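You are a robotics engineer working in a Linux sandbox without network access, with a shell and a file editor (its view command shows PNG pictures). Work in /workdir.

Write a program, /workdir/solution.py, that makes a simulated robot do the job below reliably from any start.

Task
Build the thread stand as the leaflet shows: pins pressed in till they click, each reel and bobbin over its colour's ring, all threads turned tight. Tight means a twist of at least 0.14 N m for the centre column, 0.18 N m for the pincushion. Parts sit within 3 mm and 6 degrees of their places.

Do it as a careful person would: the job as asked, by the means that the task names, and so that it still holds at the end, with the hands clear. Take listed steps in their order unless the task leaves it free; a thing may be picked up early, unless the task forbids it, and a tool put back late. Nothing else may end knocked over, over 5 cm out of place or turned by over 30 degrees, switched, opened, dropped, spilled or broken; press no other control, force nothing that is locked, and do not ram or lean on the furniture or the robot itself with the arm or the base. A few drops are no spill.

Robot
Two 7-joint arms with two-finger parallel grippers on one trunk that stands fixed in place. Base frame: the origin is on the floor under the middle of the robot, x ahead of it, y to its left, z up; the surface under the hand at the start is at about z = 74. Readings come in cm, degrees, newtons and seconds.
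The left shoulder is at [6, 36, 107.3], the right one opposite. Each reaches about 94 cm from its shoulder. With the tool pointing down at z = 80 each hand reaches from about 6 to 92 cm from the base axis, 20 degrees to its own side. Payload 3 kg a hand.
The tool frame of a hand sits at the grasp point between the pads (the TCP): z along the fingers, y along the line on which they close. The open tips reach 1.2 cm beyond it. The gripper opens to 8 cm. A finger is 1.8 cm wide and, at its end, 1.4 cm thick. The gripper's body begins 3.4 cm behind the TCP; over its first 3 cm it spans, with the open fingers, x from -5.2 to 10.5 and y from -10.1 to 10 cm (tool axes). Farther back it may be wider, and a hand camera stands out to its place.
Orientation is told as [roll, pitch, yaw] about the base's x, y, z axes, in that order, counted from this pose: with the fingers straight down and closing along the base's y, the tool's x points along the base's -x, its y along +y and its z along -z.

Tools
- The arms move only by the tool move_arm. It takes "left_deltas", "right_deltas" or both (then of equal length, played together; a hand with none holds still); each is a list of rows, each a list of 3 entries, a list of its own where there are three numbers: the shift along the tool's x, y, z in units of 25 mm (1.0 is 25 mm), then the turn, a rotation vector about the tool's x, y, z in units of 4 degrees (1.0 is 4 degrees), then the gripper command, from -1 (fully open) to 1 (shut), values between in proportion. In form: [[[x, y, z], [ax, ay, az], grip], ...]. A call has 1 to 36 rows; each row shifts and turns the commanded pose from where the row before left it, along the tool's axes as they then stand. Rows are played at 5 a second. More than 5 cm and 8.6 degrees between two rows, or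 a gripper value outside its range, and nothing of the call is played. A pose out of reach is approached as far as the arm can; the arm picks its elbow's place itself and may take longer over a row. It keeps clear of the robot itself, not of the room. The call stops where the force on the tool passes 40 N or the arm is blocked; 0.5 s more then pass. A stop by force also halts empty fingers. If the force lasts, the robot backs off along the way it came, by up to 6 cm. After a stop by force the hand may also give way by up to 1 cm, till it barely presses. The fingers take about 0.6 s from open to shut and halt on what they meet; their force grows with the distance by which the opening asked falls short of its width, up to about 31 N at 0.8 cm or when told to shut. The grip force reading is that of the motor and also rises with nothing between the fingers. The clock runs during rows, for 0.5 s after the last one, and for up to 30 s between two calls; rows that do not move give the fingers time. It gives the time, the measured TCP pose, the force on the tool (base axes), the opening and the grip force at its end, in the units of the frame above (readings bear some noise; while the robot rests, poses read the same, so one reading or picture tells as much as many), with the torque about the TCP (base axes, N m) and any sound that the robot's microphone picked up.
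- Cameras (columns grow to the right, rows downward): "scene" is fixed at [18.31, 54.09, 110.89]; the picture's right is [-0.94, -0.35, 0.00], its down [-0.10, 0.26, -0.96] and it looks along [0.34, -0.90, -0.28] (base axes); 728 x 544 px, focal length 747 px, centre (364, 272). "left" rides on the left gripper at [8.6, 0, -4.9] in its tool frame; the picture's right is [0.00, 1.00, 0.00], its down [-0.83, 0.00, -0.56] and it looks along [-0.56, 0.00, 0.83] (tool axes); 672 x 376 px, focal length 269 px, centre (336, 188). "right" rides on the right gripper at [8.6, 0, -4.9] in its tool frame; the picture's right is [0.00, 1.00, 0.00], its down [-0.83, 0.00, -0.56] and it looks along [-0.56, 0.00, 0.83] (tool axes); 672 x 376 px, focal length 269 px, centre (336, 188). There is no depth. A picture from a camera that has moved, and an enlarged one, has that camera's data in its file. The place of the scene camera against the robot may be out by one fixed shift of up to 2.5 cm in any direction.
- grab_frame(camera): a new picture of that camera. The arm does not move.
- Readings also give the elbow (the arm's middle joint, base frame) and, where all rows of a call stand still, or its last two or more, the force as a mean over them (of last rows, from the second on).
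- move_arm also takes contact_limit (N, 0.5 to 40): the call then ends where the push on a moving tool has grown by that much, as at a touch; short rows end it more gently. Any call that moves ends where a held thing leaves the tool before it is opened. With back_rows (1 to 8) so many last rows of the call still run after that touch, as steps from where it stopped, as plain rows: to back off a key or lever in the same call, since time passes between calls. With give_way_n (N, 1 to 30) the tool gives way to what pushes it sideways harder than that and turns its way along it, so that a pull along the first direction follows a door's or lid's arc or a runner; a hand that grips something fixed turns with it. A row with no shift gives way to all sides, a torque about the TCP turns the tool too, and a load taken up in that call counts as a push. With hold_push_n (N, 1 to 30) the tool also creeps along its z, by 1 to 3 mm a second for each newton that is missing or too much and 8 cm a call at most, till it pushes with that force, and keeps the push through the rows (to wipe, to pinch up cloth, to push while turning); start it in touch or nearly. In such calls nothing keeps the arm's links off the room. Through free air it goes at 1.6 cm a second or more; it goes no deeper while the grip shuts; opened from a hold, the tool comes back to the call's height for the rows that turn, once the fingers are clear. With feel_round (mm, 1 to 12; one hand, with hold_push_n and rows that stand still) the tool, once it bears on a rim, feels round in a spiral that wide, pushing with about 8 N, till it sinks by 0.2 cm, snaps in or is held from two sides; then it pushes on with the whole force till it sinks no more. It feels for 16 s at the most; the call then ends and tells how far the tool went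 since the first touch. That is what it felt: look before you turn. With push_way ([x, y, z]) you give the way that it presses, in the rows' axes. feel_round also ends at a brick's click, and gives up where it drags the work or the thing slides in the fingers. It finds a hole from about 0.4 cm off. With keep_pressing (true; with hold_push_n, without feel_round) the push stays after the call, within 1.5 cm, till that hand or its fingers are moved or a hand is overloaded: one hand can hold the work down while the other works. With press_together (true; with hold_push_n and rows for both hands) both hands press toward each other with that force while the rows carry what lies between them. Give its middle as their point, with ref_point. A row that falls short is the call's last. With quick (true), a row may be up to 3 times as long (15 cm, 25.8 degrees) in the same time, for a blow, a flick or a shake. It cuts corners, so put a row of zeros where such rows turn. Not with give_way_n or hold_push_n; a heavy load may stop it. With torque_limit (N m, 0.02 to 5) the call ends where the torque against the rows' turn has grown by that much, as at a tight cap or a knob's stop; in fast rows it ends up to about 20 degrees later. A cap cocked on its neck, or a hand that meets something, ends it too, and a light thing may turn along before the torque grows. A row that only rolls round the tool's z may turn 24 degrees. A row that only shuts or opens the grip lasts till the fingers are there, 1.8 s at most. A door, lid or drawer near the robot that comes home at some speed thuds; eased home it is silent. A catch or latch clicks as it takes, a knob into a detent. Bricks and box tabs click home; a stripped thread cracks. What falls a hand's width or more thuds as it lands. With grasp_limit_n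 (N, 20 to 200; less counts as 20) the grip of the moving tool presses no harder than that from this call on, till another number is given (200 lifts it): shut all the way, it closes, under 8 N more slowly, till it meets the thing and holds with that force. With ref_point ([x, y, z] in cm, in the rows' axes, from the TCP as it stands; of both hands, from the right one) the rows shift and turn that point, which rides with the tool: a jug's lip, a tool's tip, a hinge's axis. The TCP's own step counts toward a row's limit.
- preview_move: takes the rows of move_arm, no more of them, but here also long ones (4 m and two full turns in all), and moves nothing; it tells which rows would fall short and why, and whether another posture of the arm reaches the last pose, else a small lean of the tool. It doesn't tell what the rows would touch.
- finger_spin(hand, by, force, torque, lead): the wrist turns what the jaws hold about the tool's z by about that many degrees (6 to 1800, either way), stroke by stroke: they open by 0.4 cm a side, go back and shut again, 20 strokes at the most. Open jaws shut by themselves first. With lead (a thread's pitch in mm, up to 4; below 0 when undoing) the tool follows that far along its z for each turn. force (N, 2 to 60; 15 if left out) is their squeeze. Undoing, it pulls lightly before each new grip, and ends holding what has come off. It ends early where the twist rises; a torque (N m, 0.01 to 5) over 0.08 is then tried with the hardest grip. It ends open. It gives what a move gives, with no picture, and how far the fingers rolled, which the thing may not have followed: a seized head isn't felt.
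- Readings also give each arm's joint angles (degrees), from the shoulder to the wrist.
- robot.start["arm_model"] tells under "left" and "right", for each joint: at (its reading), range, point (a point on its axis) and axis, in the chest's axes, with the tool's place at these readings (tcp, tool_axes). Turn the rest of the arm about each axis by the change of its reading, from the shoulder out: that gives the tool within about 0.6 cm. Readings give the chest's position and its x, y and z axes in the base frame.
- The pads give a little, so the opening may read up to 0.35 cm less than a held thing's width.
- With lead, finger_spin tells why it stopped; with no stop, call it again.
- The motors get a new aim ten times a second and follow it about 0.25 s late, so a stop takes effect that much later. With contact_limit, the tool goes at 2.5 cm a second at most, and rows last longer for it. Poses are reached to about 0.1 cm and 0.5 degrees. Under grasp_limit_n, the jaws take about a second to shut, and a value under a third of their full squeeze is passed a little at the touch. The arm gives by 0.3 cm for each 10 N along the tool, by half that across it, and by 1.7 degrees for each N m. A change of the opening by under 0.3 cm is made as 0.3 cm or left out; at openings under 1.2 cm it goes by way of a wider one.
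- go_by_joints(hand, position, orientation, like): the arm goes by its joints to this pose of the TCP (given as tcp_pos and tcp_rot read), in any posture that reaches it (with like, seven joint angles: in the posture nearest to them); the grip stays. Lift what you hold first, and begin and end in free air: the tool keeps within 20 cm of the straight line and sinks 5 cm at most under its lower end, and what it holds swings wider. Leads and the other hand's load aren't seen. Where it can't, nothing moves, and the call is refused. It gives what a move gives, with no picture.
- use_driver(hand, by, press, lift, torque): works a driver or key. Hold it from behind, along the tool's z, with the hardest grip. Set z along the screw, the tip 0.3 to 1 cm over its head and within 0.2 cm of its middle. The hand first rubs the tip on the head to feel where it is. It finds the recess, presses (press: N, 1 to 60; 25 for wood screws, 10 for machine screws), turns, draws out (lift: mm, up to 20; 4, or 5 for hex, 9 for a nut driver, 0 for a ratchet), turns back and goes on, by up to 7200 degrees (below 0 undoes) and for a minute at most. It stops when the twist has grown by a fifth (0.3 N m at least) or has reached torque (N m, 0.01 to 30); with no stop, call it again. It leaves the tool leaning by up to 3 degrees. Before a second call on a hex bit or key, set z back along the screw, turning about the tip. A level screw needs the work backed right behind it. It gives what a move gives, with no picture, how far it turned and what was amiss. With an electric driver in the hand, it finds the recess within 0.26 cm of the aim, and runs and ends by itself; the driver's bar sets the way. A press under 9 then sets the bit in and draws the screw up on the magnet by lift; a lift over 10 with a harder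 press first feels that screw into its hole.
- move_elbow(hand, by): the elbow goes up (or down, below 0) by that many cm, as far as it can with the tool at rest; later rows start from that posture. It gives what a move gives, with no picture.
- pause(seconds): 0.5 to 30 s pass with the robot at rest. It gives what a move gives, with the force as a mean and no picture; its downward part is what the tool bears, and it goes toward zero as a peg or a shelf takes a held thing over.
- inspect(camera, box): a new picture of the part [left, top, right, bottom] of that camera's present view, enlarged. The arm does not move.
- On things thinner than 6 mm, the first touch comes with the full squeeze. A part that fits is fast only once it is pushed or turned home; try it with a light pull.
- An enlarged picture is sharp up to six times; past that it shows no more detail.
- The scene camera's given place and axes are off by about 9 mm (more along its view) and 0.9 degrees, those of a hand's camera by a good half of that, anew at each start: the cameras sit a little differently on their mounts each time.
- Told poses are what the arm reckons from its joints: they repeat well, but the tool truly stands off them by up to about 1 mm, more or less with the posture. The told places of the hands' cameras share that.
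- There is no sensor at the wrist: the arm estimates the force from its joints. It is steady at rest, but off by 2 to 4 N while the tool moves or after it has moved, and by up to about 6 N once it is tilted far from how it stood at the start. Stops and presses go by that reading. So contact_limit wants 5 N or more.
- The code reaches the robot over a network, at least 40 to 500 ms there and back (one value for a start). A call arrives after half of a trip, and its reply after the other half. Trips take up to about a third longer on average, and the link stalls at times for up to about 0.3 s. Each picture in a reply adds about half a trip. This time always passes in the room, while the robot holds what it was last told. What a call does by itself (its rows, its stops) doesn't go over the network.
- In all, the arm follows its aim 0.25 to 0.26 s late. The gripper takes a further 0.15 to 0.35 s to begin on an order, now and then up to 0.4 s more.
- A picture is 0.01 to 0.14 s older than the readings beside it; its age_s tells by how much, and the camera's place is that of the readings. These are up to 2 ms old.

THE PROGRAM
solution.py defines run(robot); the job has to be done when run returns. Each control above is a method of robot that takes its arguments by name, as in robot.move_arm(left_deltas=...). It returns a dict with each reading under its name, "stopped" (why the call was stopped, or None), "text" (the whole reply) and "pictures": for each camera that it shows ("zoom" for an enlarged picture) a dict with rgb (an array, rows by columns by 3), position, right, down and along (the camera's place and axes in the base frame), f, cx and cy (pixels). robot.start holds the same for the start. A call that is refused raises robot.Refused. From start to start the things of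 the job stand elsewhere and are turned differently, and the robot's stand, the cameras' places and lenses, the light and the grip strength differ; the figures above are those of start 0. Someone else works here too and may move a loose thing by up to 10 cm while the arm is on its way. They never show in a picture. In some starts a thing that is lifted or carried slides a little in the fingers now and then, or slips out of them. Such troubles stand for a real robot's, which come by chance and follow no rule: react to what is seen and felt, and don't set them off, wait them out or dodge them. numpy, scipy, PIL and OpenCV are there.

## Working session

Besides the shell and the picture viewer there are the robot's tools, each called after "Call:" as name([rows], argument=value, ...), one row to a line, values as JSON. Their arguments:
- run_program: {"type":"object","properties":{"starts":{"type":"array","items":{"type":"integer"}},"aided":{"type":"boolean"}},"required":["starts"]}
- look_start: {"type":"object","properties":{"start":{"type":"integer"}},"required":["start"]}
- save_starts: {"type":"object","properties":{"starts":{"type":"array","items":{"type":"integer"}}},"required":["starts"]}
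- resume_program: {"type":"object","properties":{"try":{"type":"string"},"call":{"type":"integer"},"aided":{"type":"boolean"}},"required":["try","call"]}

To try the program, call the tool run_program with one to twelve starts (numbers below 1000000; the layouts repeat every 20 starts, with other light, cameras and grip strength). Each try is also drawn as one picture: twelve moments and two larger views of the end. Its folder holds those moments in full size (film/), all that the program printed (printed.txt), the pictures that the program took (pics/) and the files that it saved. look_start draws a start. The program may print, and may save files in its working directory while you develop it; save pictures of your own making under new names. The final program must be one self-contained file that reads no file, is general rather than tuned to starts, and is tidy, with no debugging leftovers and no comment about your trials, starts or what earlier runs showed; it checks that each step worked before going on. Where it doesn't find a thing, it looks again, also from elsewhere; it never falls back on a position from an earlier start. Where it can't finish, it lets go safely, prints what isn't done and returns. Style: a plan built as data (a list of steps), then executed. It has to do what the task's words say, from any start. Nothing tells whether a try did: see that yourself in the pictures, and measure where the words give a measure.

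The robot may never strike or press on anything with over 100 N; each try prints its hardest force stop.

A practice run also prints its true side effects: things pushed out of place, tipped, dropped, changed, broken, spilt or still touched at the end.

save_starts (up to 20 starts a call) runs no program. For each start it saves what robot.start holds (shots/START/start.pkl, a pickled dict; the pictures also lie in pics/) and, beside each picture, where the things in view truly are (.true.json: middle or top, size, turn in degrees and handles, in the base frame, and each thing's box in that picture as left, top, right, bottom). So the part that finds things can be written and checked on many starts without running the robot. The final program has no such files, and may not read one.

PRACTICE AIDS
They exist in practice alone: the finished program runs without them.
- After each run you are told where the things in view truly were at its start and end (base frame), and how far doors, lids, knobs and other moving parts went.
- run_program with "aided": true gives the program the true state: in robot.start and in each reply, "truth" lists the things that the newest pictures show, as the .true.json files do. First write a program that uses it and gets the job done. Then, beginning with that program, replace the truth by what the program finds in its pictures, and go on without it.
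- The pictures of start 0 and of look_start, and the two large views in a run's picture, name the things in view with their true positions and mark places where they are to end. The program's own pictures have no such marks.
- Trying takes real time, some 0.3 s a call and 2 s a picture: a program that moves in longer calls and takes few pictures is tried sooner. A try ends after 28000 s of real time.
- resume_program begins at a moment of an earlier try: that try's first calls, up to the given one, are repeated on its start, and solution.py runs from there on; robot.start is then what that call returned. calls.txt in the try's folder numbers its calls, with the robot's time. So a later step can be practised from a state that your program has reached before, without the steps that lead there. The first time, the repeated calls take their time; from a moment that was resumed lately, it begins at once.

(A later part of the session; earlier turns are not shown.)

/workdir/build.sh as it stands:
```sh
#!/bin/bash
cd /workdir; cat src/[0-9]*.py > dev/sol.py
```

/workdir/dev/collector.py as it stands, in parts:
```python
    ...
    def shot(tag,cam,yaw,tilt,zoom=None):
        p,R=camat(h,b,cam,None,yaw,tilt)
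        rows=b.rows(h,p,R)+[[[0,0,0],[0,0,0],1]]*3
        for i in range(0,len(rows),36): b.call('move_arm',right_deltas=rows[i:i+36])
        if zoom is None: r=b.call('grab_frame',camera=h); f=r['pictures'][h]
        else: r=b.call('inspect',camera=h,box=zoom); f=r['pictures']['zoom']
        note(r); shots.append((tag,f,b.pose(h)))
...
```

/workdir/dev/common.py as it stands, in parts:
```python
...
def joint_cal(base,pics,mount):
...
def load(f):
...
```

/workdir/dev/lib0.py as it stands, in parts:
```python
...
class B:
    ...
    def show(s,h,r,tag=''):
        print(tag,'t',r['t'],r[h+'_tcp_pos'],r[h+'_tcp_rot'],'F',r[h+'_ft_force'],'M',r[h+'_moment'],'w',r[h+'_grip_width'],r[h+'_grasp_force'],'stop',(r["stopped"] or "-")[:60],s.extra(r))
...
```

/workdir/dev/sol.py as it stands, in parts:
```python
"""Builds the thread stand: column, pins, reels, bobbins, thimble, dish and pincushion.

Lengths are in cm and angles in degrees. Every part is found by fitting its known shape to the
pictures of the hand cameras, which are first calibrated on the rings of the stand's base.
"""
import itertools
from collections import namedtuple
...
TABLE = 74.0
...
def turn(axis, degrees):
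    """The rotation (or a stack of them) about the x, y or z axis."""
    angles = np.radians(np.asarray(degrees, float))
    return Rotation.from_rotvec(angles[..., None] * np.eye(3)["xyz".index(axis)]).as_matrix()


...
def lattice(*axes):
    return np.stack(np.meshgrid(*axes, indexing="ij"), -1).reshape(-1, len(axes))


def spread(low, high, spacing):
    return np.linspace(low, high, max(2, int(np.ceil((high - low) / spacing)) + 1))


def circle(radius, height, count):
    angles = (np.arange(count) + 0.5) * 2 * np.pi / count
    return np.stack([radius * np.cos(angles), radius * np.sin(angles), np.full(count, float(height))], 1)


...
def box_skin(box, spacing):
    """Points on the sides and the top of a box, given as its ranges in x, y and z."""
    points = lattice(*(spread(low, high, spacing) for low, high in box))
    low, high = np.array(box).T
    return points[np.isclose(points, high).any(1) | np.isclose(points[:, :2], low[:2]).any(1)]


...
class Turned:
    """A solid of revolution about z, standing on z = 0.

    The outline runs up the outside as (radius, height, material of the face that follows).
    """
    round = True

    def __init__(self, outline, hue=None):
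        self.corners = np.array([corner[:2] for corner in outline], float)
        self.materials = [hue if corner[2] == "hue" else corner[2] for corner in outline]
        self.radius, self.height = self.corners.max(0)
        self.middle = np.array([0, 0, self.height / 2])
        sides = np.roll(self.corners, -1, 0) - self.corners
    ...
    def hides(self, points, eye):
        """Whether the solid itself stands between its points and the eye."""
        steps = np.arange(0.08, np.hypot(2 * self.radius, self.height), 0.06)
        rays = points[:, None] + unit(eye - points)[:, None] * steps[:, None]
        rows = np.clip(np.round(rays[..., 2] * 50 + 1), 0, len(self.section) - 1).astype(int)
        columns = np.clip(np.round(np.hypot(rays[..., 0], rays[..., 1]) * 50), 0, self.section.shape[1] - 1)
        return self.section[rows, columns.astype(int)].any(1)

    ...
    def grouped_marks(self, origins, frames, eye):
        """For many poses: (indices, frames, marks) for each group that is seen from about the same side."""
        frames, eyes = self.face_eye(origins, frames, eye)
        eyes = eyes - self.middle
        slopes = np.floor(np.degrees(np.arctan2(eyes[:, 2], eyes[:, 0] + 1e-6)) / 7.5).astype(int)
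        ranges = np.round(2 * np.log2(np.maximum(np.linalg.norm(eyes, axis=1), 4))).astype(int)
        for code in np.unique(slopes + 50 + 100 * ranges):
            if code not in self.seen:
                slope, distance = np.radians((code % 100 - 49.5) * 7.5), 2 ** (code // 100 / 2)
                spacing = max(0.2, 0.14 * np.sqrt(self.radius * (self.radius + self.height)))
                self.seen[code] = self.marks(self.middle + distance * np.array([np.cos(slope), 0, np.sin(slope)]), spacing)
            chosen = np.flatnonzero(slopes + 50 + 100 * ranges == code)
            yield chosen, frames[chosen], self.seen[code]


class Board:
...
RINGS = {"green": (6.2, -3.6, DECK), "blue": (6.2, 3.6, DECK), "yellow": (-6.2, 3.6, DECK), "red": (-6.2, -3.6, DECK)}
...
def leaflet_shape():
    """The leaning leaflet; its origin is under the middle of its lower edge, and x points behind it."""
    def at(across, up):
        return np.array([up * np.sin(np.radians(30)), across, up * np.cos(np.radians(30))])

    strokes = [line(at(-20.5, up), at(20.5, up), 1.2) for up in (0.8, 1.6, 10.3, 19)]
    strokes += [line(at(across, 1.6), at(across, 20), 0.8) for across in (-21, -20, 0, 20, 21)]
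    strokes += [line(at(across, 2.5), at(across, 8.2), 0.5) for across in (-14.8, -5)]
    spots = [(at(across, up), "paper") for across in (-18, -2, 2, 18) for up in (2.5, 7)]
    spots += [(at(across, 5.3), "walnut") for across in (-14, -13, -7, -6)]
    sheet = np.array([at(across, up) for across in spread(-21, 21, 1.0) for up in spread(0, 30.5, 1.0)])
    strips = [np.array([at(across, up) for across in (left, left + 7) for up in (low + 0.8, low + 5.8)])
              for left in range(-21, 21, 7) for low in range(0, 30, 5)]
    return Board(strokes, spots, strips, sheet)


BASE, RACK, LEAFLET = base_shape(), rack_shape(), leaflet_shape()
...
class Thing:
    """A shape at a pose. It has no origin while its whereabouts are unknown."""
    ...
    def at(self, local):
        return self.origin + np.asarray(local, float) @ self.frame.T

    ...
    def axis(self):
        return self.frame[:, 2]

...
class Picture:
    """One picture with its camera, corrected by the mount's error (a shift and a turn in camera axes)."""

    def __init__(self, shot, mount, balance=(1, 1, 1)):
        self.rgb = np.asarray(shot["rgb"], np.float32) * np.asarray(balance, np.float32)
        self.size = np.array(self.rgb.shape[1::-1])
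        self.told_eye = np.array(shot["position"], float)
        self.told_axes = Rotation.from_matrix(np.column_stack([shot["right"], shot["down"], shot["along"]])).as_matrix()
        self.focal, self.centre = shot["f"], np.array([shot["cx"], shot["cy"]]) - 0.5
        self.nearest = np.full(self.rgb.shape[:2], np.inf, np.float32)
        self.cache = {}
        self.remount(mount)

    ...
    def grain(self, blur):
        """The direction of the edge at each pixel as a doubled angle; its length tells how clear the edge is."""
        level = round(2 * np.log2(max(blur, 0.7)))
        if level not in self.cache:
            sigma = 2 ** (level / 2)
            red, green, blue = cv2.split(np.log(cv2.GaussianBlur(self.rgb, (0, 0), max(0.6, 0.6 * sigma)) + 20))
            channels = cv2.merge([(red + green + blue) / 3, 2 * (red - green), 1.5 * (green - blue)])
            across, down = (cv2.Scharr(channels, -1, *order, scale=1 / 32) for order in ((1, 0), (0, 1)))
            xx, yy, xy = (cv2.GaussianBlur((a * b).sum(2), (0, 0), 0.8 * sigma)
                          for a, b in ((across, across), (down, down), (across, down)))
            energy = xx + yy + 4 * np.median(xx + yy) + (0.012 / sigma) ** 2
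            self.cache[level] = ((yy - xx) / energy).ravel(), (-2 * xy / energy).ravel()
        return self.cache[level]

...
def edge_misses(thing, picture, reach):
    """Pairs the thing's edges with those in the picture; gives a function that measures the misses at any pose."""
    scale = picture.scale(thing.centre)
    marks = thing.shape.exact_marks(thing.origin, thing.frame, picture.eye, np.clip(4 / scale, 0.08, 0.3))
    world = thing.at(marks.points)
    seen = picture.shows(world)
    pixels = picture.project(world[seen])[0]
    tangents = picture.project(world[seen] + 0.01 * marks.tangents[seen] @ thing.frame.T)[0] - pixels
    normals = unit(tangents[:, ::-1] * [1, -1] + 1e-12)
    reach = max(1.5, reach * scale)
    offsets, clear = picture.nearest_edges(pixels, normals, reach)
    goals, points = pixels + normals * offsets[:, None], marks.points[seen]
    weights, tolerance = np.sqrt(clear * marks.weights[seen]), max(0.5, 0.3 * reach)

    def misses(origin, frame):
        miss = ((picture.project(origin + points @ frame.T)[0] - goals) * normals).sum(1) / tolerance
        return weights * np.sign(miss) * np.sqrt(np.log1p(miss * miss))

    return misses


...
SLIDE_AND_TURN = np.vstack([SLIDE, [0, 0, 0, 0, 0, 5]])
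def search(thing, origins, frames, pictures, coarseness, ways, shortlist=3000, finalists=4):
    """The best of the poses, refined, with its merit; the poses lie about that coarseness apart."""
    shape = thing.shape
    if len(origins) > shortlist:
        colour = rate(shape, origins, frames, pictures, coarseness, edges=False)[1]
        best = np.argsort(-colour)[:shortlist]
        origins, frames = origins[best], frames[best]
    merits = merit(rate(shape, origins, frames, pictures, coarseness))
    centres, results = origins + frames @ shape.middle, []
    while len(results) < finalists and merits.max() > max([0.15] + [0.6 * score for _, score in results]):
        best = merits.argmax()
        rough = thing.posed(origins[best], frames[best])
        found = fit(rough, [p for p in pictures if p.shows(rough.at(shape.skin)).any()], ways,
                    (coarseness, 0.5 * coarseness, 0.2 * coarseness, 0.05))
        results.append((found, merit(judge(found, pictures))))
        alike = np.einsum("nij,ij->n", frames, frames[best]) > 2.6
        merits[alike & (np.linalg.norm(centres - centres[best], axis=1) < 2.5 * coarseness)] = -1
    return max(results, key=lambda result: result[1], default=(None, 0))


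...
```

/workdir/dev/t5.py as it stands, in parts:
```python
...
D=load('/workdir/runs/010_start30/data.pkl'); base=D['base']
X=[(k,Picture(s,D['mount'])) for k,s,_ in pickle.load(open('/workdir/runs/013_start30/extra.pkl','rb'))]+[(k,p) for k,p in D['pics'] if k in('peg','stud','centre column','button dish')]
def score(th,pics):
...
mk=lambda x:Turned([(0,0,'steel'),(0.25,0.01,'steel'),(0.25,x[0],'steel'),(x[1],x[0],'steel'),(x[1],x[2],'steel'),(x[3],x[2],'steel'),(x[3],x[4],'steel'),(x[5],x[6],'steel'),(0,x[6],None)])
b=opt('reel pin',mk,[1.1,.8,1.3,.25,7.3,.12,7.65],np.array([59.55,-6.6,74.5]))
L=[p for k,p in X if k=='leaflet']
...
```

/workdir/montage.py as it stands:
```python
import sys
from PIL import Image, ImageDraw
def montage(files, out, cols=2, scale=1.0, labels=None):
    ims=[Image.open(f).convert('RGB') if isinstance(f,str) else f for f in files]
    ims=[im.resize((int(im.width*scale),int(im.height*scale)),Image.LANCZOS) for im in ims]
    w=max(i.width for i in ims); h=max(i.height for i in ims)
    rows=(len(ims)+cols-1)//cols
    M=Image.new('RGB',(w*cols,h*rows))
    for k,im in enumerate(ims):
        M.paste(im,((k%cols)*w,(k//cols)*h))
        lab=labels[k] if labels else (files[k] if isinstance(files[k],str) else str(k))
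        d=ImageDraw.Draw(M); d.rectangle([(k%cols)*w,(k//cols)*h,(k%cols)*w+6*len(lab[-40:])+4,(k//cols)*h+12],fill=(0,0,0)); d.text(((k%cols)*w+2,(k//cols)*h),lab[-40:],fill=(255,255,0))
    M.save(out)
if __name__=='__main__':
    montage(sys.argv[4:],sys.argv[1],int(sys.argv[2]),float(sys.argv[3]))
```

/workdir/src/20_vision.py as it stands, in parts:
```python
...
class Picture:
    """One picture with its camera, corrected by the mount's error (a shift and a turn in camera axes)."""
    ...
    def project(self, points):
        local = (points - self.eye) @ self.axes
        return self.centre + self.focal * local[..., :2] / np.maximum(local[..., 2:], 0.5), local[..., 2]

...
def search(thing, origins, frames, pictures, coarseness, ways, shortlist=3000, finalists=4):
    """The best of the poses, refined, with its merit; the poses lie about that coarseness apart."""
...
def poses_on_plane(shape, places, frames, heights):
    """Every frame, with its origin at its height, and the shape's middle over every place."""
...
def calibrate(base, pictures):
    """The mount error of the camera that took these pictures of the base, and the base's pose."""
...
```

View /workdir/pics/a.png

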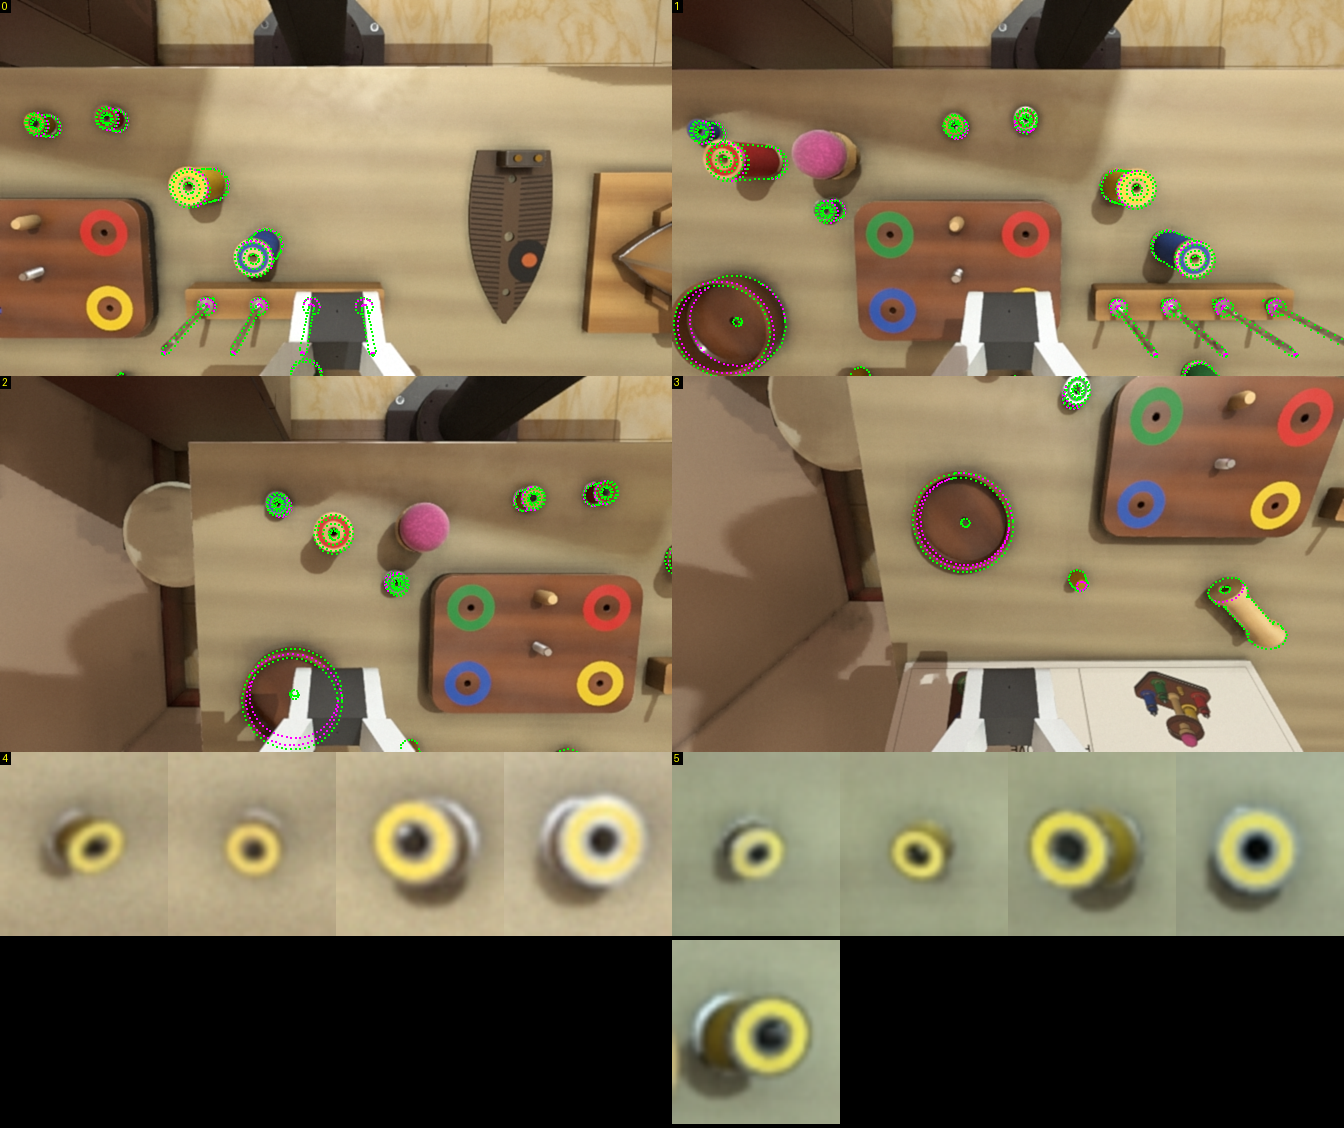

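```bash
cd /workdir/dev; cat > t11.py <<'E'
from common import *
for f in sorted(glob.glob('/workdir/runs/0*/data.pkl')):
    D=load(f); b=D['base']; cal=[p for k,p in D['pics'] if k=='cal']
    out=[]
    for h,pl in RINGS.items():
        S=[]
        for p in cal:
            px=p.project(b.at(np.array(pl)+circle(1.7,0,16)))[0].round().astype(int); ok=(px>=0).all(1)&(px<p.size).all(1)
            S.append(p.rgb[px[ok,1],px[ok,0]])
        S=np.vstack(S); sat=1-S.min(1)/S.max(1); out.append(np.median(S[sat>=np.median(sat)],0))
    out=np.array(out); m=out.sum(0)
    near=[p for k,p in D['pics'] if k=='near'][1]; tb=np.median(near.rgb[80:250,:].reshape(-1,3),0)
    print(f[18:25],out.astype(int).tolist(),np.log(m/m[1])[[0,2]].round(2),'table',np.log(tb/tb[1])[[0,2]].round(2))
E
python3 t11.py
```

```text
start20 [[60, 143, 70], [48, 67, 115], [239, 200, 51], [211, 62, 55]] [ 0.16 -0.48] table [ 0.14 -0.3 ]
start21 [[57, 144, 75], [61, 97, 191], [241, 206, 61], [203, 58, 54]] [ 0.11 -0.28] table [ 0.09 -0.22]
start22 [[57, 129, 61], [44, 55, 92], [249, 191, 40], [219, 59, 50]] [ 0.27 -0.58] table [ 0.22 -0.3 ]
start23 [[65, 153, 76], [66, 101, 182], [180, 135, 26], [153, 44, 34]] [ 0.07 -0.31] table [ 0.09 -0.27]
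start24 [[57, 142, 65], [63, 92, 162], [250, 207, 46], [220, 64, 54]] [ 0.15 -0.44] table [ 0.13 -0.3 ]
start25 [[58, 144, 69], [66, 98, 179], [233, 192, 42], [146, 38, 29]] [ 0.06 -0.39] table [ 0.12 -0.26]
start26 [[54, 138, 68], [56, 85, 156], [219, 191, 48], [193, 61, 54]] [ 0.1  -0.37] table [ 0.08 -0.25]
start27 [[50, 124, 55], [58, 84, 150], [214, 175, 40], [137, 34, 25]] [ 0.09 -0.43] table [ 0.13 -0.32]
start28 [[51, 144, 78], [52, 91, 179], [215, 204, 48], [185, 65, 62]] [-0.   -0.32] table [-0.03 -0.19]
start29 [[72, 169, 84], [57, 78, 133], [255, 239, 62], [251, 79, 68]] [ 0.11 -0.49] table [ 0.12 -0.27]
start30 [[53, 123, 64], [57, 86, 162], [205, 172, 42], [185, 56, 51]] [ 0.13 -0.32] table [ 0.11 -0.23]
start31 [[61, 141, 72], [62, 91, 171], [182, 135, 29], [207, 61, 53]] [ 0.18 -0.27] table [ 0.12 -0.27]
start32 [[65, 141, 73], [64, 91, 166], [176, 126, 25], [153, 41, 31]] [ 0.14 -0.3 ] table [ 0.15 -0.28]
start33 [[66, 156, 75], [66, 98, 178], [247, 198, 45], [237, 69, 59]] [ 0.17 -0.38] table [ 0.14 -0.3 ]
start34 [[55, 131, 65], [59, 90, 167], [166, 125, 26], [195, 58, 51]] [ 0.16 -0.27] table [ 0.11 -0.26]
start35 [[64, 147, 73], [64, 93, 167], [179, 131, 25], [148, 39, 29]] [ 0.1  -0.33] table [ 0.11 -0.32]
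start36 [[58, 141, 69], [62, 93, 171], [233, 192, 44], [216, 65, 57]] [ 0.15 -0.36] table [ 0.12 -0.27]
start37 [[72, 154, 71], [71, 98, 171], [253, 209, 50], [244, 67, 55]] [ 0.19 -0.42] table [ 0.2  -0.33]
start38 [[56, 136, 62], [59, 88, 155], [232, 189, 34], [205, 61, 49]] [ 0.15 -0.46] table [ 0.13 -0.35]
start39 [[57, 134, 66], [134, 116, 87], [125, 98, 67], [167, 78, 112]] [ 0.13 -0.25] table [ 0.14 -0.29]
```

```bash
cd /workdir/dev; cat > t12.py <<'E'
from common import *
D=load('/workdir/runs/011_start39/data.pkl'); b=D['base']; print(b.origin,b.frame[:,0])
far=[Picture(s,np.zeros(6)) for k,s,_ in D['shots'] if k=='far']
places=lattice(spread(30,90,0.8),spread(-60,15,0.8))
b0,m=search(Thing('base',BASE),*poses_on_plane(BASE,places,turn('z',np.arange(0,360,7.5)),TABLE),far,0.8,np.vstack([SLIDE_AND_TURN,[0,0,.5,0,0,0]]))
print(b0.origin,b0.frame[:,0],m)
cal=[Picture(s,np.zeros(6)) for k,s,_ in D['shots'] if k=='cal']
mount,b1=calibrate(b0,cal); print(mount,b1.origin,b1.frame[:,0])
m2,b2=joint_cal(b1,[Picture(s,mount) for k,s,_ in D['shots']],mount); print(m2,b2.origin,b2.frame[:,0])
E
python3 t12.py
```

```text
[ 35.33411882 -29.63298991  74.03652741] [0.70456794 0.70963654 0.        ]
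[ 34.81398022 -29.17169438  74.77573308] [0.74424404 0.66790779 0.        ] 0.9927522514015437
[ 0.07511893 -0.4909323   0.55827828 -0.76208612 -0.31085142  0.11222788] [ 35.30032876 -29.61042089  74.01061747] [0.70937005 0.70483625 0.        ]
[ 0.03802725 -0.4342758   0.62067407 -0.67276689 -0.20791255  0.03879472] [ 35.32844434 -29.60650816  74.03850709] [0.7072107  0.70700284 0.        ]
```

```bash
cd /workdir; mkdir -p old; cp src/*.py old/; cat > src/10_shapes.py <<'E'
"""Builds the thread stand: column, pins, reels, bobbins, thimble, dish and pincushion.

Lengths are in cm and angles in degrees. Every part is found by fitting its known shape to the
pictures of a hand camera, which is first calibrated on the rings of the stand's base. Grips and
paths are planned against what was found. PLAN, near the end, lists the leaflet's steps.
"""
from collections import namedtuple
from dataclasses import dataclass, replace

import cv2
import numpy as np
from scipy.ndimage import map_coordinates
from scipy.optimize import least_squares
from scipy.spatial import Delaunay, cKDTree
from scipy.spatial.transform import Rotation

TABLE = 74.0
UP = np.array([0.0, 0.0, 1.0])
LEVEL = np.array([1.0, 1.0, 0.0])


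class Trouble(Exception):
    """Something did not work out as planned; it may be worth another try."""


# ---------------------------------------------------------------- geometry

def length(vector):
    return np.linalg.norm(vector, axis=-1)


def unit(vector):
    return vector / (length(vector)[..., None] + 1e-12)


def dot(first, second):
    return (first * second).sum(-1)


def spin(rotation_vector):
    return Rotation.from_rotvec(np.radians(rotation_vector)).as_matrix()


def spin_of(rotation):
    return np.degrees(Rotation.from_matrix(np.array(rotation)).as_rotvec())


def turn(axis, degrees):
    """The rotation (or a stack of them) about the x, y or z axis."""
    return spin(np.asarray(degrees, float)[..., None] * np.eye(3)["xyz".index(axis)])


def angle_between(first, second):
    return np.degrees(np.arccos(np.clip(dot(unit(first), unit(second)), -1, 1)))


def angle_about(axis, first, second):
    return np.degrees(np.arctan2(dot(axis, np.cross(first, second)), dot(first, second)))


def bearing(vector):
    return np.degrees(np.arctan2(vector[..., 1], vector[..., 0]))


def wrapped(degrees, middle=0):
    return (degrees - middle + 180) % 360 - 180 + middle


def ramp(value, low, high):
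    return np.clip((value - low) / (high - low), 0, 1)


def spread(low, high, spacing):
    return np.linspace(low, high, int(np.ceil((high - low) / spacing)) + 1)


def lattice(*axes):
    return np.stack(np.meshgrid(*axes, indexing="ij"), -1).reshape(-1, len(axes))


def circle(radius, height, count):
    angles = (np.arange(count) + 0.5) * 2 * np.pi / count
    return np.stack([radius * np.cos(angles), radius * np.sin(angles), np.full(count, float(height))], 1)


def box_skin(box, spacing):
    """Points on the sides and the top of a box, given as its ranges in x, y and z."""
    points = lattice(*(spread(low, high, spacing) for low, high in box))
    low, high = np.array(box).T
    return points[np.isclose(points, high).any(1) | np.isclose(points[:, :2], low[:2]).any(1)]


class Pose:
    """A place with an orientation, or a whole array of them."""

    def __init__(self, origin=(0, 0, 0), frame=np.eye(3)):
        origin, frame = np.asarray(origin, float), np.asarray(frame, float)
        count = np.broadcast_shapes(origin.shape[:-1], frame.shape[:-2])
        self.origin, self.frame = np.broadcast_to(origin, count + (3,)), np.broadcast_to(frame, count + (3, 3))
        self.axis, self.height = self.frame[..., 2], self.origin[..., 2]

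    def __len__(self):
        return len(self.origin)

    def __getitem__(self, index):
        return Pose(self.origin[index], self.frame[index])

    def __matmul__(self, other):
        return Pose(self.at(other.origin), self.frame @ other.frame)

    def at(self, local):
        return self.origin + np.einsum("...ij,...j->...i", self.frame, local)

    def inverse(self):
        back = self.frame.swapaxes(-1, -2)
        return Pose(-np.einsum("...ij,...j->...i", back, self.origin), back)

    def shifted(self, by):
        return Pose(self.origin + by, self.frame)

    def raised(self, by):
        return self.shifted(np.asarray(by)[..., None] * UP)

    def turned(self, rotation, about):
        return Pose(about, rotation) @ self.shifted(-about)


def joined(poses):
    poses = list(poses)
    return Pose(np.concatenate([pose.origin.reshape(-1, 3) for pose in poses]),
                np.concatenate([pose.frame.reshape(-1, 3, 3) for pose in poses]))


# ---------------------------------------------------------------- shapes

# What a camera sees of a shape: points on its edges, and spots on faces of a known colour.
Marks = namedtuple("Marks", "points tangents weights spots colours")


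class Solid:
    """A shape that is known by points on its surface, about that spacing apart."""

    def __init__(self, skin, spacing):
        self.skin, self.spacing = skin, spacing
        self.middle = (skin.min(0) + skin.max(0)) / 2
        self.size = length(skin - self.middle).max()


class Turned(Solid):
    """A solid of revolution about z, standing on z = 0.

    The outline runs up the outside as (radius, height, whether the face that follows has the colour).
    """

    def __init__(self, colour, outline):
        self.colour, self.corners, self.painted = colour, np.array(outline, float)[:, :2], np.array(outline)[:, 2] > 0
        self.radius, self.height = self.corners.max(0)
        sides = np.roll(self.corners, -1, 0) - self.corners
        self.normals = unit(sides[:, ::-1] * [1, -1])
        section = np.zeros((int(self.height * 50) + 4, int(self.radius * 50) + 4), np.uint8)
        cv2.fillPoly(section, [np.round(self.corners * 50 + [0, 1]).astype(np.int32)], 1)
        self.section, self.known = cv2.erode(section, np.ones((3, 3), np.uint8)), {}
        skin = np.vstack([circle(r, z, 4 * int(r * 3) + 4) for start, side in zip(self.corners, sides)
                          for r, z in start + np.outer(spread(0, length(side), 0.5), unit(side))])
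        super().__init__(skin[np.unique(np.round(skin / 0.25), axis=0, return_index=True)[1]], 0.55)
        self.middle = self.height / 2 * UP

    def hides(self, points, eye):
        """Whether the solid itself stands between its points and the eye."""
        rays = points[:, None] + unit(eye - points)[:, None] * np.arange(0.08, 2 * self.size, 0.06)[:, None]
        rows = np.clip(np.round(rays[..., 2] * 50 + 1), 0, len(self.section) - 1)
        columns = np.clip(np.round(length(rays[..., :2]) * 50), 0, self.section.shape[1] - 1)
        return self.section[rows.astype(int), columns.astype(int)].any(1)

    def facing(self, face, points, eye):
        return dot(self.normals[face, 0] * unit(points * LEVEL) + self.normals[face, 1] * UP, unit(eye - points))

    def edges(self, eye, spacing):
        """Rims and side lines as seen from an eye in the x-z plane, each as points, tangents and weights."""
        for face, (start, end) in enumerate(zip(self.corners, np.roll(self.corners, -1, 0))):
            if start[0] > 0:
                rim = circle(*start, int(2 * np.pi * start[0] / spacing) + 6)
                before, after = self.facing(face - 1, rim, eye) > 0, self.facing(face, rim, eye) > 0
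                crease = 0.4 * (self.normals[face - 1] @ self.normals[face] < 0.75)
                inner = 1.0 if self.painted[face - 1] != self.painted[face] else crease
                yield rim, unit(np.cross(UP, rim)), np.where(before != after, 1.0, (before & after) * inner)
            outward, upward = self.normals[face]
            grazing = (start[0] * outward - upward * (eye[2] - start[1])) / (outward * eye[0] + 1e-9)
            count = int(length(end - start) / spacing + 0.5)
            if abs(grazing) < 1 and start[0] + end[0] > 0 and count:
                stations = start + np.outer((np.arange(count) + 0.5) / count, end - start)
                for sign in (1, -1):
                    plane = np.array([[grazing, sign * np.sqrt(1 - grazing ** 2), 0], UP])
                    yield stations @ plane, np.tile(unit((end - start) @ plane), (count, 1)), np.ones(count)

    def spots(self, eye):
        """A dozen points, spread evenly over what the eye sees of the coloured faces."""
        places, areas = [np.zeros((0, 3))], [np.zeros(0)]
        for face in np.flatnonzero(self.painted):
            start, end = self.corners[face], self.corners[(face + 1) % len(self.corners)]
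            count = int(length(end - start) / 0.6) + 1
            for station in start + np.outer((np.arange(count) + 0.5) / count, end - start):
                places.append(circle(*station, 23))
                cosine = self.facing(face, places[-1], eye)
                areas.append(station[0] * length(end - start) / count * cosine * (cosine > 0.3))
        places = np.vstack(places)
        total = np.cumsum(np.concatenate(areas) * ~self.hides(places, eye))
        return places[np.searchsorted(total, (np.arange(12) + 0.5) / 12 * total[-1])] if total.any() else places[:0]

    def marks_from(self, eye, spacing):
        points, tangents, weights = map(np.concatenate, zip(*self.edges(eye, spacing)))
        keep = np.flatnonzero(weights)
        keep, spots = keep[~self.hides(points[keep], eye)], self.spots(eye)
        return Marks(points[keep], tangents[keep], weights[keep], spots, np.full(len(spots), self.colour, object))

    def marks(self, pose, eye, spacing):
        """The marks that the eye sees at this pose, in the pose's own axes."""
        eye = pose.inverse().at(eye)
        back = turn("z", -bearing(eye))
        marks = self.marks_from(back @ eye, spacing)
        return marks._replace(points=marks.points @ back, tangents=marks.tangents @ back, spots=marks.spots @ back)

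    def grouped_marks(self, poses, eye):
        """For many poses: (indices, frames, marks) for each group that is seen from about the same side."""
        eyes = poses.inverse().at(eye) - self.middle
        frames = poses.frame @ turn("z", bearing(eyes))
        codes = (np.minimum(angle_between(eyes, UP), 179) // 7.5
                 + 100 * np.round(2 * np.log2(np.maximum(length(eyes), 2 * self.size)))).astype(int)
        for code in np.unique(codes):
            if code not in self.known:
                offset = turn("y", (code % 100 + 0.5) * 7.5) @ UP * 2 ** (code // 100 / 2)
                self.known[code] = self.marks_from(self.middle + offset, max(0.2, 0.18 * np.sqrt(self.radius * self.size)))
            members = np.flatnonzero(codes == code)
            yield members, frames[members], self.known[code]


class Board(Solid):
    """A shape that is found by the flat pattern on its face."""

    def __init__(self, strokes, spots, skin, spacing):
        super().__init__(skin, spacing)
        points = np.vstack([stroke[1:-1] for stroke in strokes])
        tangents = np.vstack([unit(stroke[2:] - stroke[:-2]) for stroke in strokes])
        places, colours = zip(*spots)
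        self.pattern = Marks(points, tangents, np.ones(len(points)), np.array(places, float), np.array(colours, object))

    def marks(self, pose, eye, spacing):
        return self.pattern

    def grouped_marks(self, poses, eye):
        yield np.arange(len(poses)), poses.frame, self.pattern


def line(start, end, spacing):
    return np.linspace(start, end, int(length(np.subtract(end, start)) / spacing) + 3)


def loop(centre, radius, count):
    return (np.array(centre) + circle(radius, 0, count))[np.arange(-1, count + 1) % count]


def reel_shape(colour):
    return Turned(colour, [(0.43, 0, 0), (0.87, 0, 1), (1.36, 0, 0), (1.6, 0, 0), (1.6, 0.3, 0), (1.54, 0.3, 1),
                           (1.54, 3.9, 0), (1.6, 3.9, 0), (1.6, 4.2, 0), (1.36, 4.2, 1), (0.87, 4.2, 0), (0.43, 4.2, 0)])


def bobbin_shape(colour):
    return Turned(colour, [(0.41, 0, 0), (0.57, 0, 1), (0.9, 0, 0), (1.05, 0, 0), (1.05, 0.08, 0), (0.98, 0.08, 1),
                           (0.98, 1.1, 0), (1.05, 1.1, 0), (1.05, 1.18, 0), (0.9, 1.18, 1), (0.57, 1.18, 0), (0.41, 1.18, 0)])


COLUMN = Turned("wood", [(0, 1, 0), (0.45, 1, 0), (0.45, 0, 1), (1.6, 0, 1), (1.6, 0.8, 1), (1.2, 1.5, 1), (1.2, 7.2, 1),
                         (1.6, 7.9, 1), (1.6, 8.5, 1), (0.38, 8.5, 0), (0.38, 10, 0), (0.3, 10.2, 0), (0, 10.2, 0)])
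PIN = Turned(None, [(0, 0, 0), (0.15, 0, 0), (0.25, 0.2, 0), (0.25, 1.1, 0), (0.8, 1.1, 0), (0.8, 1.3, 0),
                    (0.25, 1.3, 0), (0.25, 7.3, 0), (0.12, 7.65, 0), (0, 7.65, 0)])
THIMBLE = Turned("brass", [(0, 2, 0), (0.6, 1.8, 0), (0.76, 0, 1), (0.9, 0, 1), (0.9, 0.2, 1), (0.72, 1.85, 1),
                           (0.5, 2.2, 1), (0, 2.2, 0)])
DISH = Turned("walnut", [(0.45, 0, 1), (4.4, 0, 1), (4.8, 0.45, 1), (4.8, 1.8, 1), (4.4, 1.8, 1), (4.4, 0.8, 1),
                         (4.0, 0.45, 1), (0.45, 0.45, 0)])
CUSHION = Turned("pink", [(0, 1, 0), (0.45, 1, 0), (0.45, 0, 0), (1.38, 0, 0), (1.38, 1.7, 0), (2.1, 2.2, 0), (2.1, 3.2, 0),
                          (1.85, 3.2, 1), (2.05, 3.8, 1), (1.8, 4.45, 1), (1.35, 4.8, 1), (0.7, 5.05, 1), (0, 5.1, 0)])
STUD = Turned(None, [(0, 0, 0), (0.38, 0, 0), (0.38, 1.2, 0), (0.3, 1.4, 0), (0, 1.4, 0)])
PEG = Turned("wood", [(0, 0, 1), (0.58, 0, 1), (0.58, 1.1, 1), (0.4, 1.5, 1), (0, 1.5, 0)])

# Places on the base and on the pin rack, in their own frames, whose origins lie on the table.
DECK = 2.2
RINGS = {"green": (6.2, -3.6), "blue": (6.2, 3.6), "yellow": (-6.2, 3.6), "red": (-6.2, -3.6)}
CENTRE, PEG_PLACE = (0, 0), (0, -4.7)
RACK_TOP = 1.6
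RACK_HOLES = [(0, y) for y in (-7.5, -2.5, 2.5, 7.5)]
PIN_FOOT = 1.1


def base_shape():
    strokes = [loop((*place, DECK), radius, count) for place in RINGS.values() for radius, count in ((2.15, 41), (1.19, 23))]
    spots = [(spot + (*place, 0), colour) for colour, place in RINGS.items() for spot in circle(1.7, DECK, 4)]
    skin = box_skin(((-9.5, 9.5), (-6.6, 6.6), (0, DECK)), 0.8)
    return Board(strokes, spots, skin[length(np.maximum(np.abs(skin[:, :2]) - [7.3, 4.4], 0)) < 2.5], 0.8)


def rack_shape():
    strokes = [loop((*hole, RACK_TOP + 0.2), 0.8, 11) for hole in RACK_HOLES]
    strokes += [line((x, -9.4, RACK_TOP), (x, 9.4, RACK_TOP), 0.8) for x in (-1.5, 1.5)]
    strokes += [line((-1.4, y, RACK_TOP), (1.4, y, RACK_TOP), 0.4) for y in (-9.5, 9.5)]
    spots = [((x, y, RACK_TOP), "wood") for x in (-0.9, 0.9) for y in (-9, -5, 0, 5, 9)]
    return Board(strokes, spots, box_skin(((-1.5, 1.5), (-9.5, 9.5), (0, RACK_TOP)), 0.8), 0.8)


def leaflet_shape():
    """The leaning leaflet; its origin is under the middle of its lower edge, and x points behind it."""
    def at(across, up):
        return np.array([up * np.sin(np.radians(30)), across, up * np.cos(np.radians(30))])

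    strokes = [line(at(-20.5, up), at(20.5, up), 1.2) for up in (0.8, 1.6, 10.3, 19)]
    strokes += [line(at(across, 1.6), at(across, 20), 0.8) for across in (-21, -20, 0, 20, 21)]
    strokes += [line(at(across, 2.5), at(across, 8.2), 0.5) for across in (-14.8, -5)]
    spots = [(at(across, up), "paper") for across in (-18, -2, 2, 18) for up in (2.5, 7)]
    spots += [(at(across, 5.3), "walnut") for across in (-14, -13, -7, -6)]
    return Board(strokes, spots, np.array([at(*place) for place in lattice(spread(-21, 21, 1), spread(0, 30.5, 1))]), 1)


BASE, RACK, LEAFLET = base_shape(), rack_shape(), leaflet_shape()

# The next job on the bench begins beyond the rack's left end: flat things first, then tall ones.
NEXT_JOB = Solid(np.vstack([box_skin(((-18, 6), (17.5, 28), (0, 2.6)), 1.5), box_skin(((-18, 8), (28, 45), (0, 16)), 1.5),
                            box_skin(((24, 40), (18, 45), (0, 27)), 1.5)]), 1.5)


@dataclass(frozen=True, eq=False)
class Thing:
    """A shape at a pose; the pose is None while the thing's whereabouts are unknown."""
    name: str
    shape: Solid
    pose: Pose = None

    @property
    def centre(self):
        return self.pose.at(self.shape.middle)

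    @property
    def skin(self):
        return self.pose.at(self.shape.skin)

    def posed(self, pose):
        return replace(self, pose=pose)


E
cat > src/20_vision.py <<'E'
# ---------------------------------------------------------------- pictures

# Colour: middle and half width of its hues, and the range of its saturation.
PAINT = {"red": (4, 11, 0.42, 1), "yellow": (48, 9, 0.52, 1), "green": (118, 38, 0.30, 1),
         "blue": (230, 25, 0.22, 1), "pink": (334, 18, 0.33, 1), "brass": (38, 7, 0.70, 1),
         "wood": (34, 8, 0.36, 0.70), "walnut": (19, 8, 0.40, 0.85), "paper": (0, 180, 0, 0.26)}
TABLE_TINT = np.array([1.13, 1.0, 0.76])

# How well a pose matches the pictures, in its edges and in its colours, and how much of it they show.
Match = namedtuple("Match", "edges colour shown")


class Picture:
    """One picture with its camera, corrected by the mount's error (a shift and a turn in camera axes)."""

    def __init__(self, shot, mount, balance, fingers):
        self.raw, self.fingers = np.asarray(shot["rgb"], np.float32), fingers
        self.size = np.array(self.raw.shape[1::-1])
        axes = np.column_stack([shot["right"], shot["down"], shot["along"]])
        self.told = Pose(shot["position"], Rotation.from_matrix(axes).as_matrix())
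        self.focal, self.centre = shot["f"], np.array([shot["cx"], shot["cy"]]) - 0.5
        self.remount(mount)
        self.rebalance(balance)
        self.cover([])

    def remount(self, mount):
        camera = self.told @ Pose(mount[:3], spin(mount[3:]))
        self.eye, self.axes = camera.origin, camera.frame

    def rebalance(self, balance):
        self.rgb, self.cache = cv2.GaussianBlur(self.raw * np.float32(balance), (0, 0), 0.7), {}

    def project(self, points):
        local = (points - self.eye) @ self.axes
        return self.centre + self.focal * local[..., :2] / np.maximum(local[..., 2:], 0.5), local[..., 2]

    def cover(self, things):
        """Notes, at half size, how far off the surfaces are that hide whatever lies behind them."""
        self.layers, self.nearest = {None: np.full(self.size[::-1] // 2 + 1, np.inf, np.float32)}, {}
        for thing in [*things, self.fingers]:
            pixels, depths = self.project(thing.skin)
            widths = thing.shape.spacing * self.focal / np.maximum(depths, 2)
            near = (depths > 2) & (np.abs(pixels - self.size / 2) < self.size / 2 + widths[:, None] / 2).all(1)
            if near.any():
                layer = self.layers[None].copy()
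                columns, rows = (np.clip(pixels[near], 0, self.size) / 2).astype(int).T
                np.minimum.at(layer, (rows, columns), depths[near] + thing.shape.spacing)
                width = int(np.percentile(widths[near], 90) / 4) * 2 + 3
                self.layers[thing.name] = cv2.erode(layer, np.ones((width, width), np.uint8))

    def cells(self, pixels, depths, name):
        """The flat indices of these pixels, and whether a point of the named thing can be seen there."""
        if name not in self.nearest:
            nearest = np.min([layer for key, layer in self.layers.items() if key != name], 0)
            self.nearest[name] = nearest.repeat(2, 0).repeat(2, 1)[:self.size[1], :self.size[0]].ravel()
        across, down = pixels[..., 0], pixels[..., 1]
        inside = (across > 2) & (down > 2) & (across < self.size[0] - 3) & (down < self.size[1] - 3) & (depths > 1)
        index = ((down + 0.5).astype(np.int32) * int(self.size[0]) + (across + 0.5).astype(np.int32)) * inside
        return index, inside & (depths < self.nearest[name][index])

    def shows(self, points, name):
        return self.cells(*self.project(points), name)[1]

    def likeness(self, colour):
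        """How much each pixel looks like the colour, from 0 to 1."""
        if colour not in self.cache:
            hue, saturation, value = cv2.split(cv2.cvtColor(self.rgb / 255, cv2.COLOR_RGB2HSV))
            middle, width, low, high = PAINT[colour]
            self.cache[colour] = (ramp(np.abs(wrapped(hue - middle)), width + 6, width) * ramp(value, 0.03, 0.08)
                                  * ramp(saturation, low - 0.12, low) * ramp(saturation, high + 0.12, high)).ravel()
        return self.cache[colour]

    def grain(self, blur):
        """The direction of the edge at each pixel as a doubled angle; its length tells how clear the edge is."""
        level = round(2 * np.log2(max(blur, 0.7)))
        if level not in self.cache:
            sigma = 2 ** (level / 2)
            red, green, blue = cv2.split(np.log(cv2.GaussianBlur(self.rgb, (0, 0), 0.5 * sigma) + 20))
            channels = cv2.merge([(red + green + blue) / 3, 2 * (red - green), 1.5 * (green - blue)])
            across, down = (cv2.Scharr(channels, -1, *order, scale=1 / 32) for order in ((1, 0), (0, 1)))
            xx, yy, xy = (cv2.GaussianBlur(dot(a, b), (0, 0), 0.8 * sigma)
                          for a, b in ((across, across), (down, down), (across, down)))
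            energy = xx + yy + 4 * np.median(xx + yy) + (0.012 / sigma) ** 2
            self.cache[level] = ((yy - xx) / energy).ravel(), (-2 * xy / energy).ravel()
        return self.cache[level]

    def nearest_edges(self, pixels, normals, reach):
        """For each pixel, the offset along its normal to the strongest edge within reach, and how clear that is."""
        offsets = np.arange(-np.ceil(reach) - 1.5, np.ceil(reach) + 1.6, 0.5)
        places = pixels[:, None] + normals[:, None] * offsets[:, None]
        tangents = (normals[:, ::-1] * [1, -1])[:, None]
        profile = np.mean([[map_coordinates(channel, (places + side * tangents).T[::-1], order=1, mode="nearest")
                            for channel in cv2.split(self.rgb)] for side in (-1, 0, 1)], 0).T
        strength, offsets = length(profile[:, 4:] - profile[:, :-4]), offsets[3:-3]
        left, peak, right = strength[:, :-2], strength[:, 1:-1], strength[:, 2:]
        worth = peak * ((peak >= left) & (peak > right)) / (1 + (offsets / reach) ** 2)
        best = np.arange(len(pixels)), worth.argmax(1)
        shift = 0.25 * (left[best] - right[best]) / np.minimum(left[best] - 2 * peak[best] + right[best], -1e-6)
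        return offsets[best[1]] + np.clip(shift, -0.5, 0.5), ramp(worth[best], 2, 12)


def rate(thing, poses, pictures, coarseness, most=400):
    """The Match of the thing at each pose, using at most so many of its edge points."""
    shape, sums = thing.shape, np.zeros((4, len(poses)))
    centres = poses.at(shape.middle)
    for picture in pictures:
        pixels, depths = picture.project(centres)
        margin = picture.focal * shape.size / np.maximum(depths[:, None], 1)
        near = np.flatnonzero((depths > 3) & ((pixels > -margin) & (pixels < picture.size + margin)).all(1))
        for first in range(0, len(near), 600000 // most):
            chunk = near[first:first + 600000 // most]
            cosine, sine = picture.grain(0.35 * coarseness * picture.focal / np.median(depths[near]))
            for members, frames, marks in shape.grouped_marks(poses[chunk], picture.eye):
                rows, some = chunk[members], slice(None, None, len(marks.points) // most + 1)
                into = np.float32(frames.swapaxes(1, 2) @ picture.axes)
                start = np.float32((poses.origin[rows] - picture.eye) @ picture.axes)[:, None]
                local = np.float32(np.vstack([marks.spots, marks.points[some]])) @ into + start
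                flat = local[..., :2] / np.maximum(local[..., 2:], 0.5)
                index, seen = picture.cells(np.float32(picture.centre) + picture.focal * flat, local[..., 2], thing.name)
                count = len(marks.spots)
                for spot, colour in enumerate(marks.colours):
                    sums[0, rows] += picture.likeness(colour)[index[:, spot]] * seen[:, spot] / count
                    sums[1, rows] += seen[:, spot] / count
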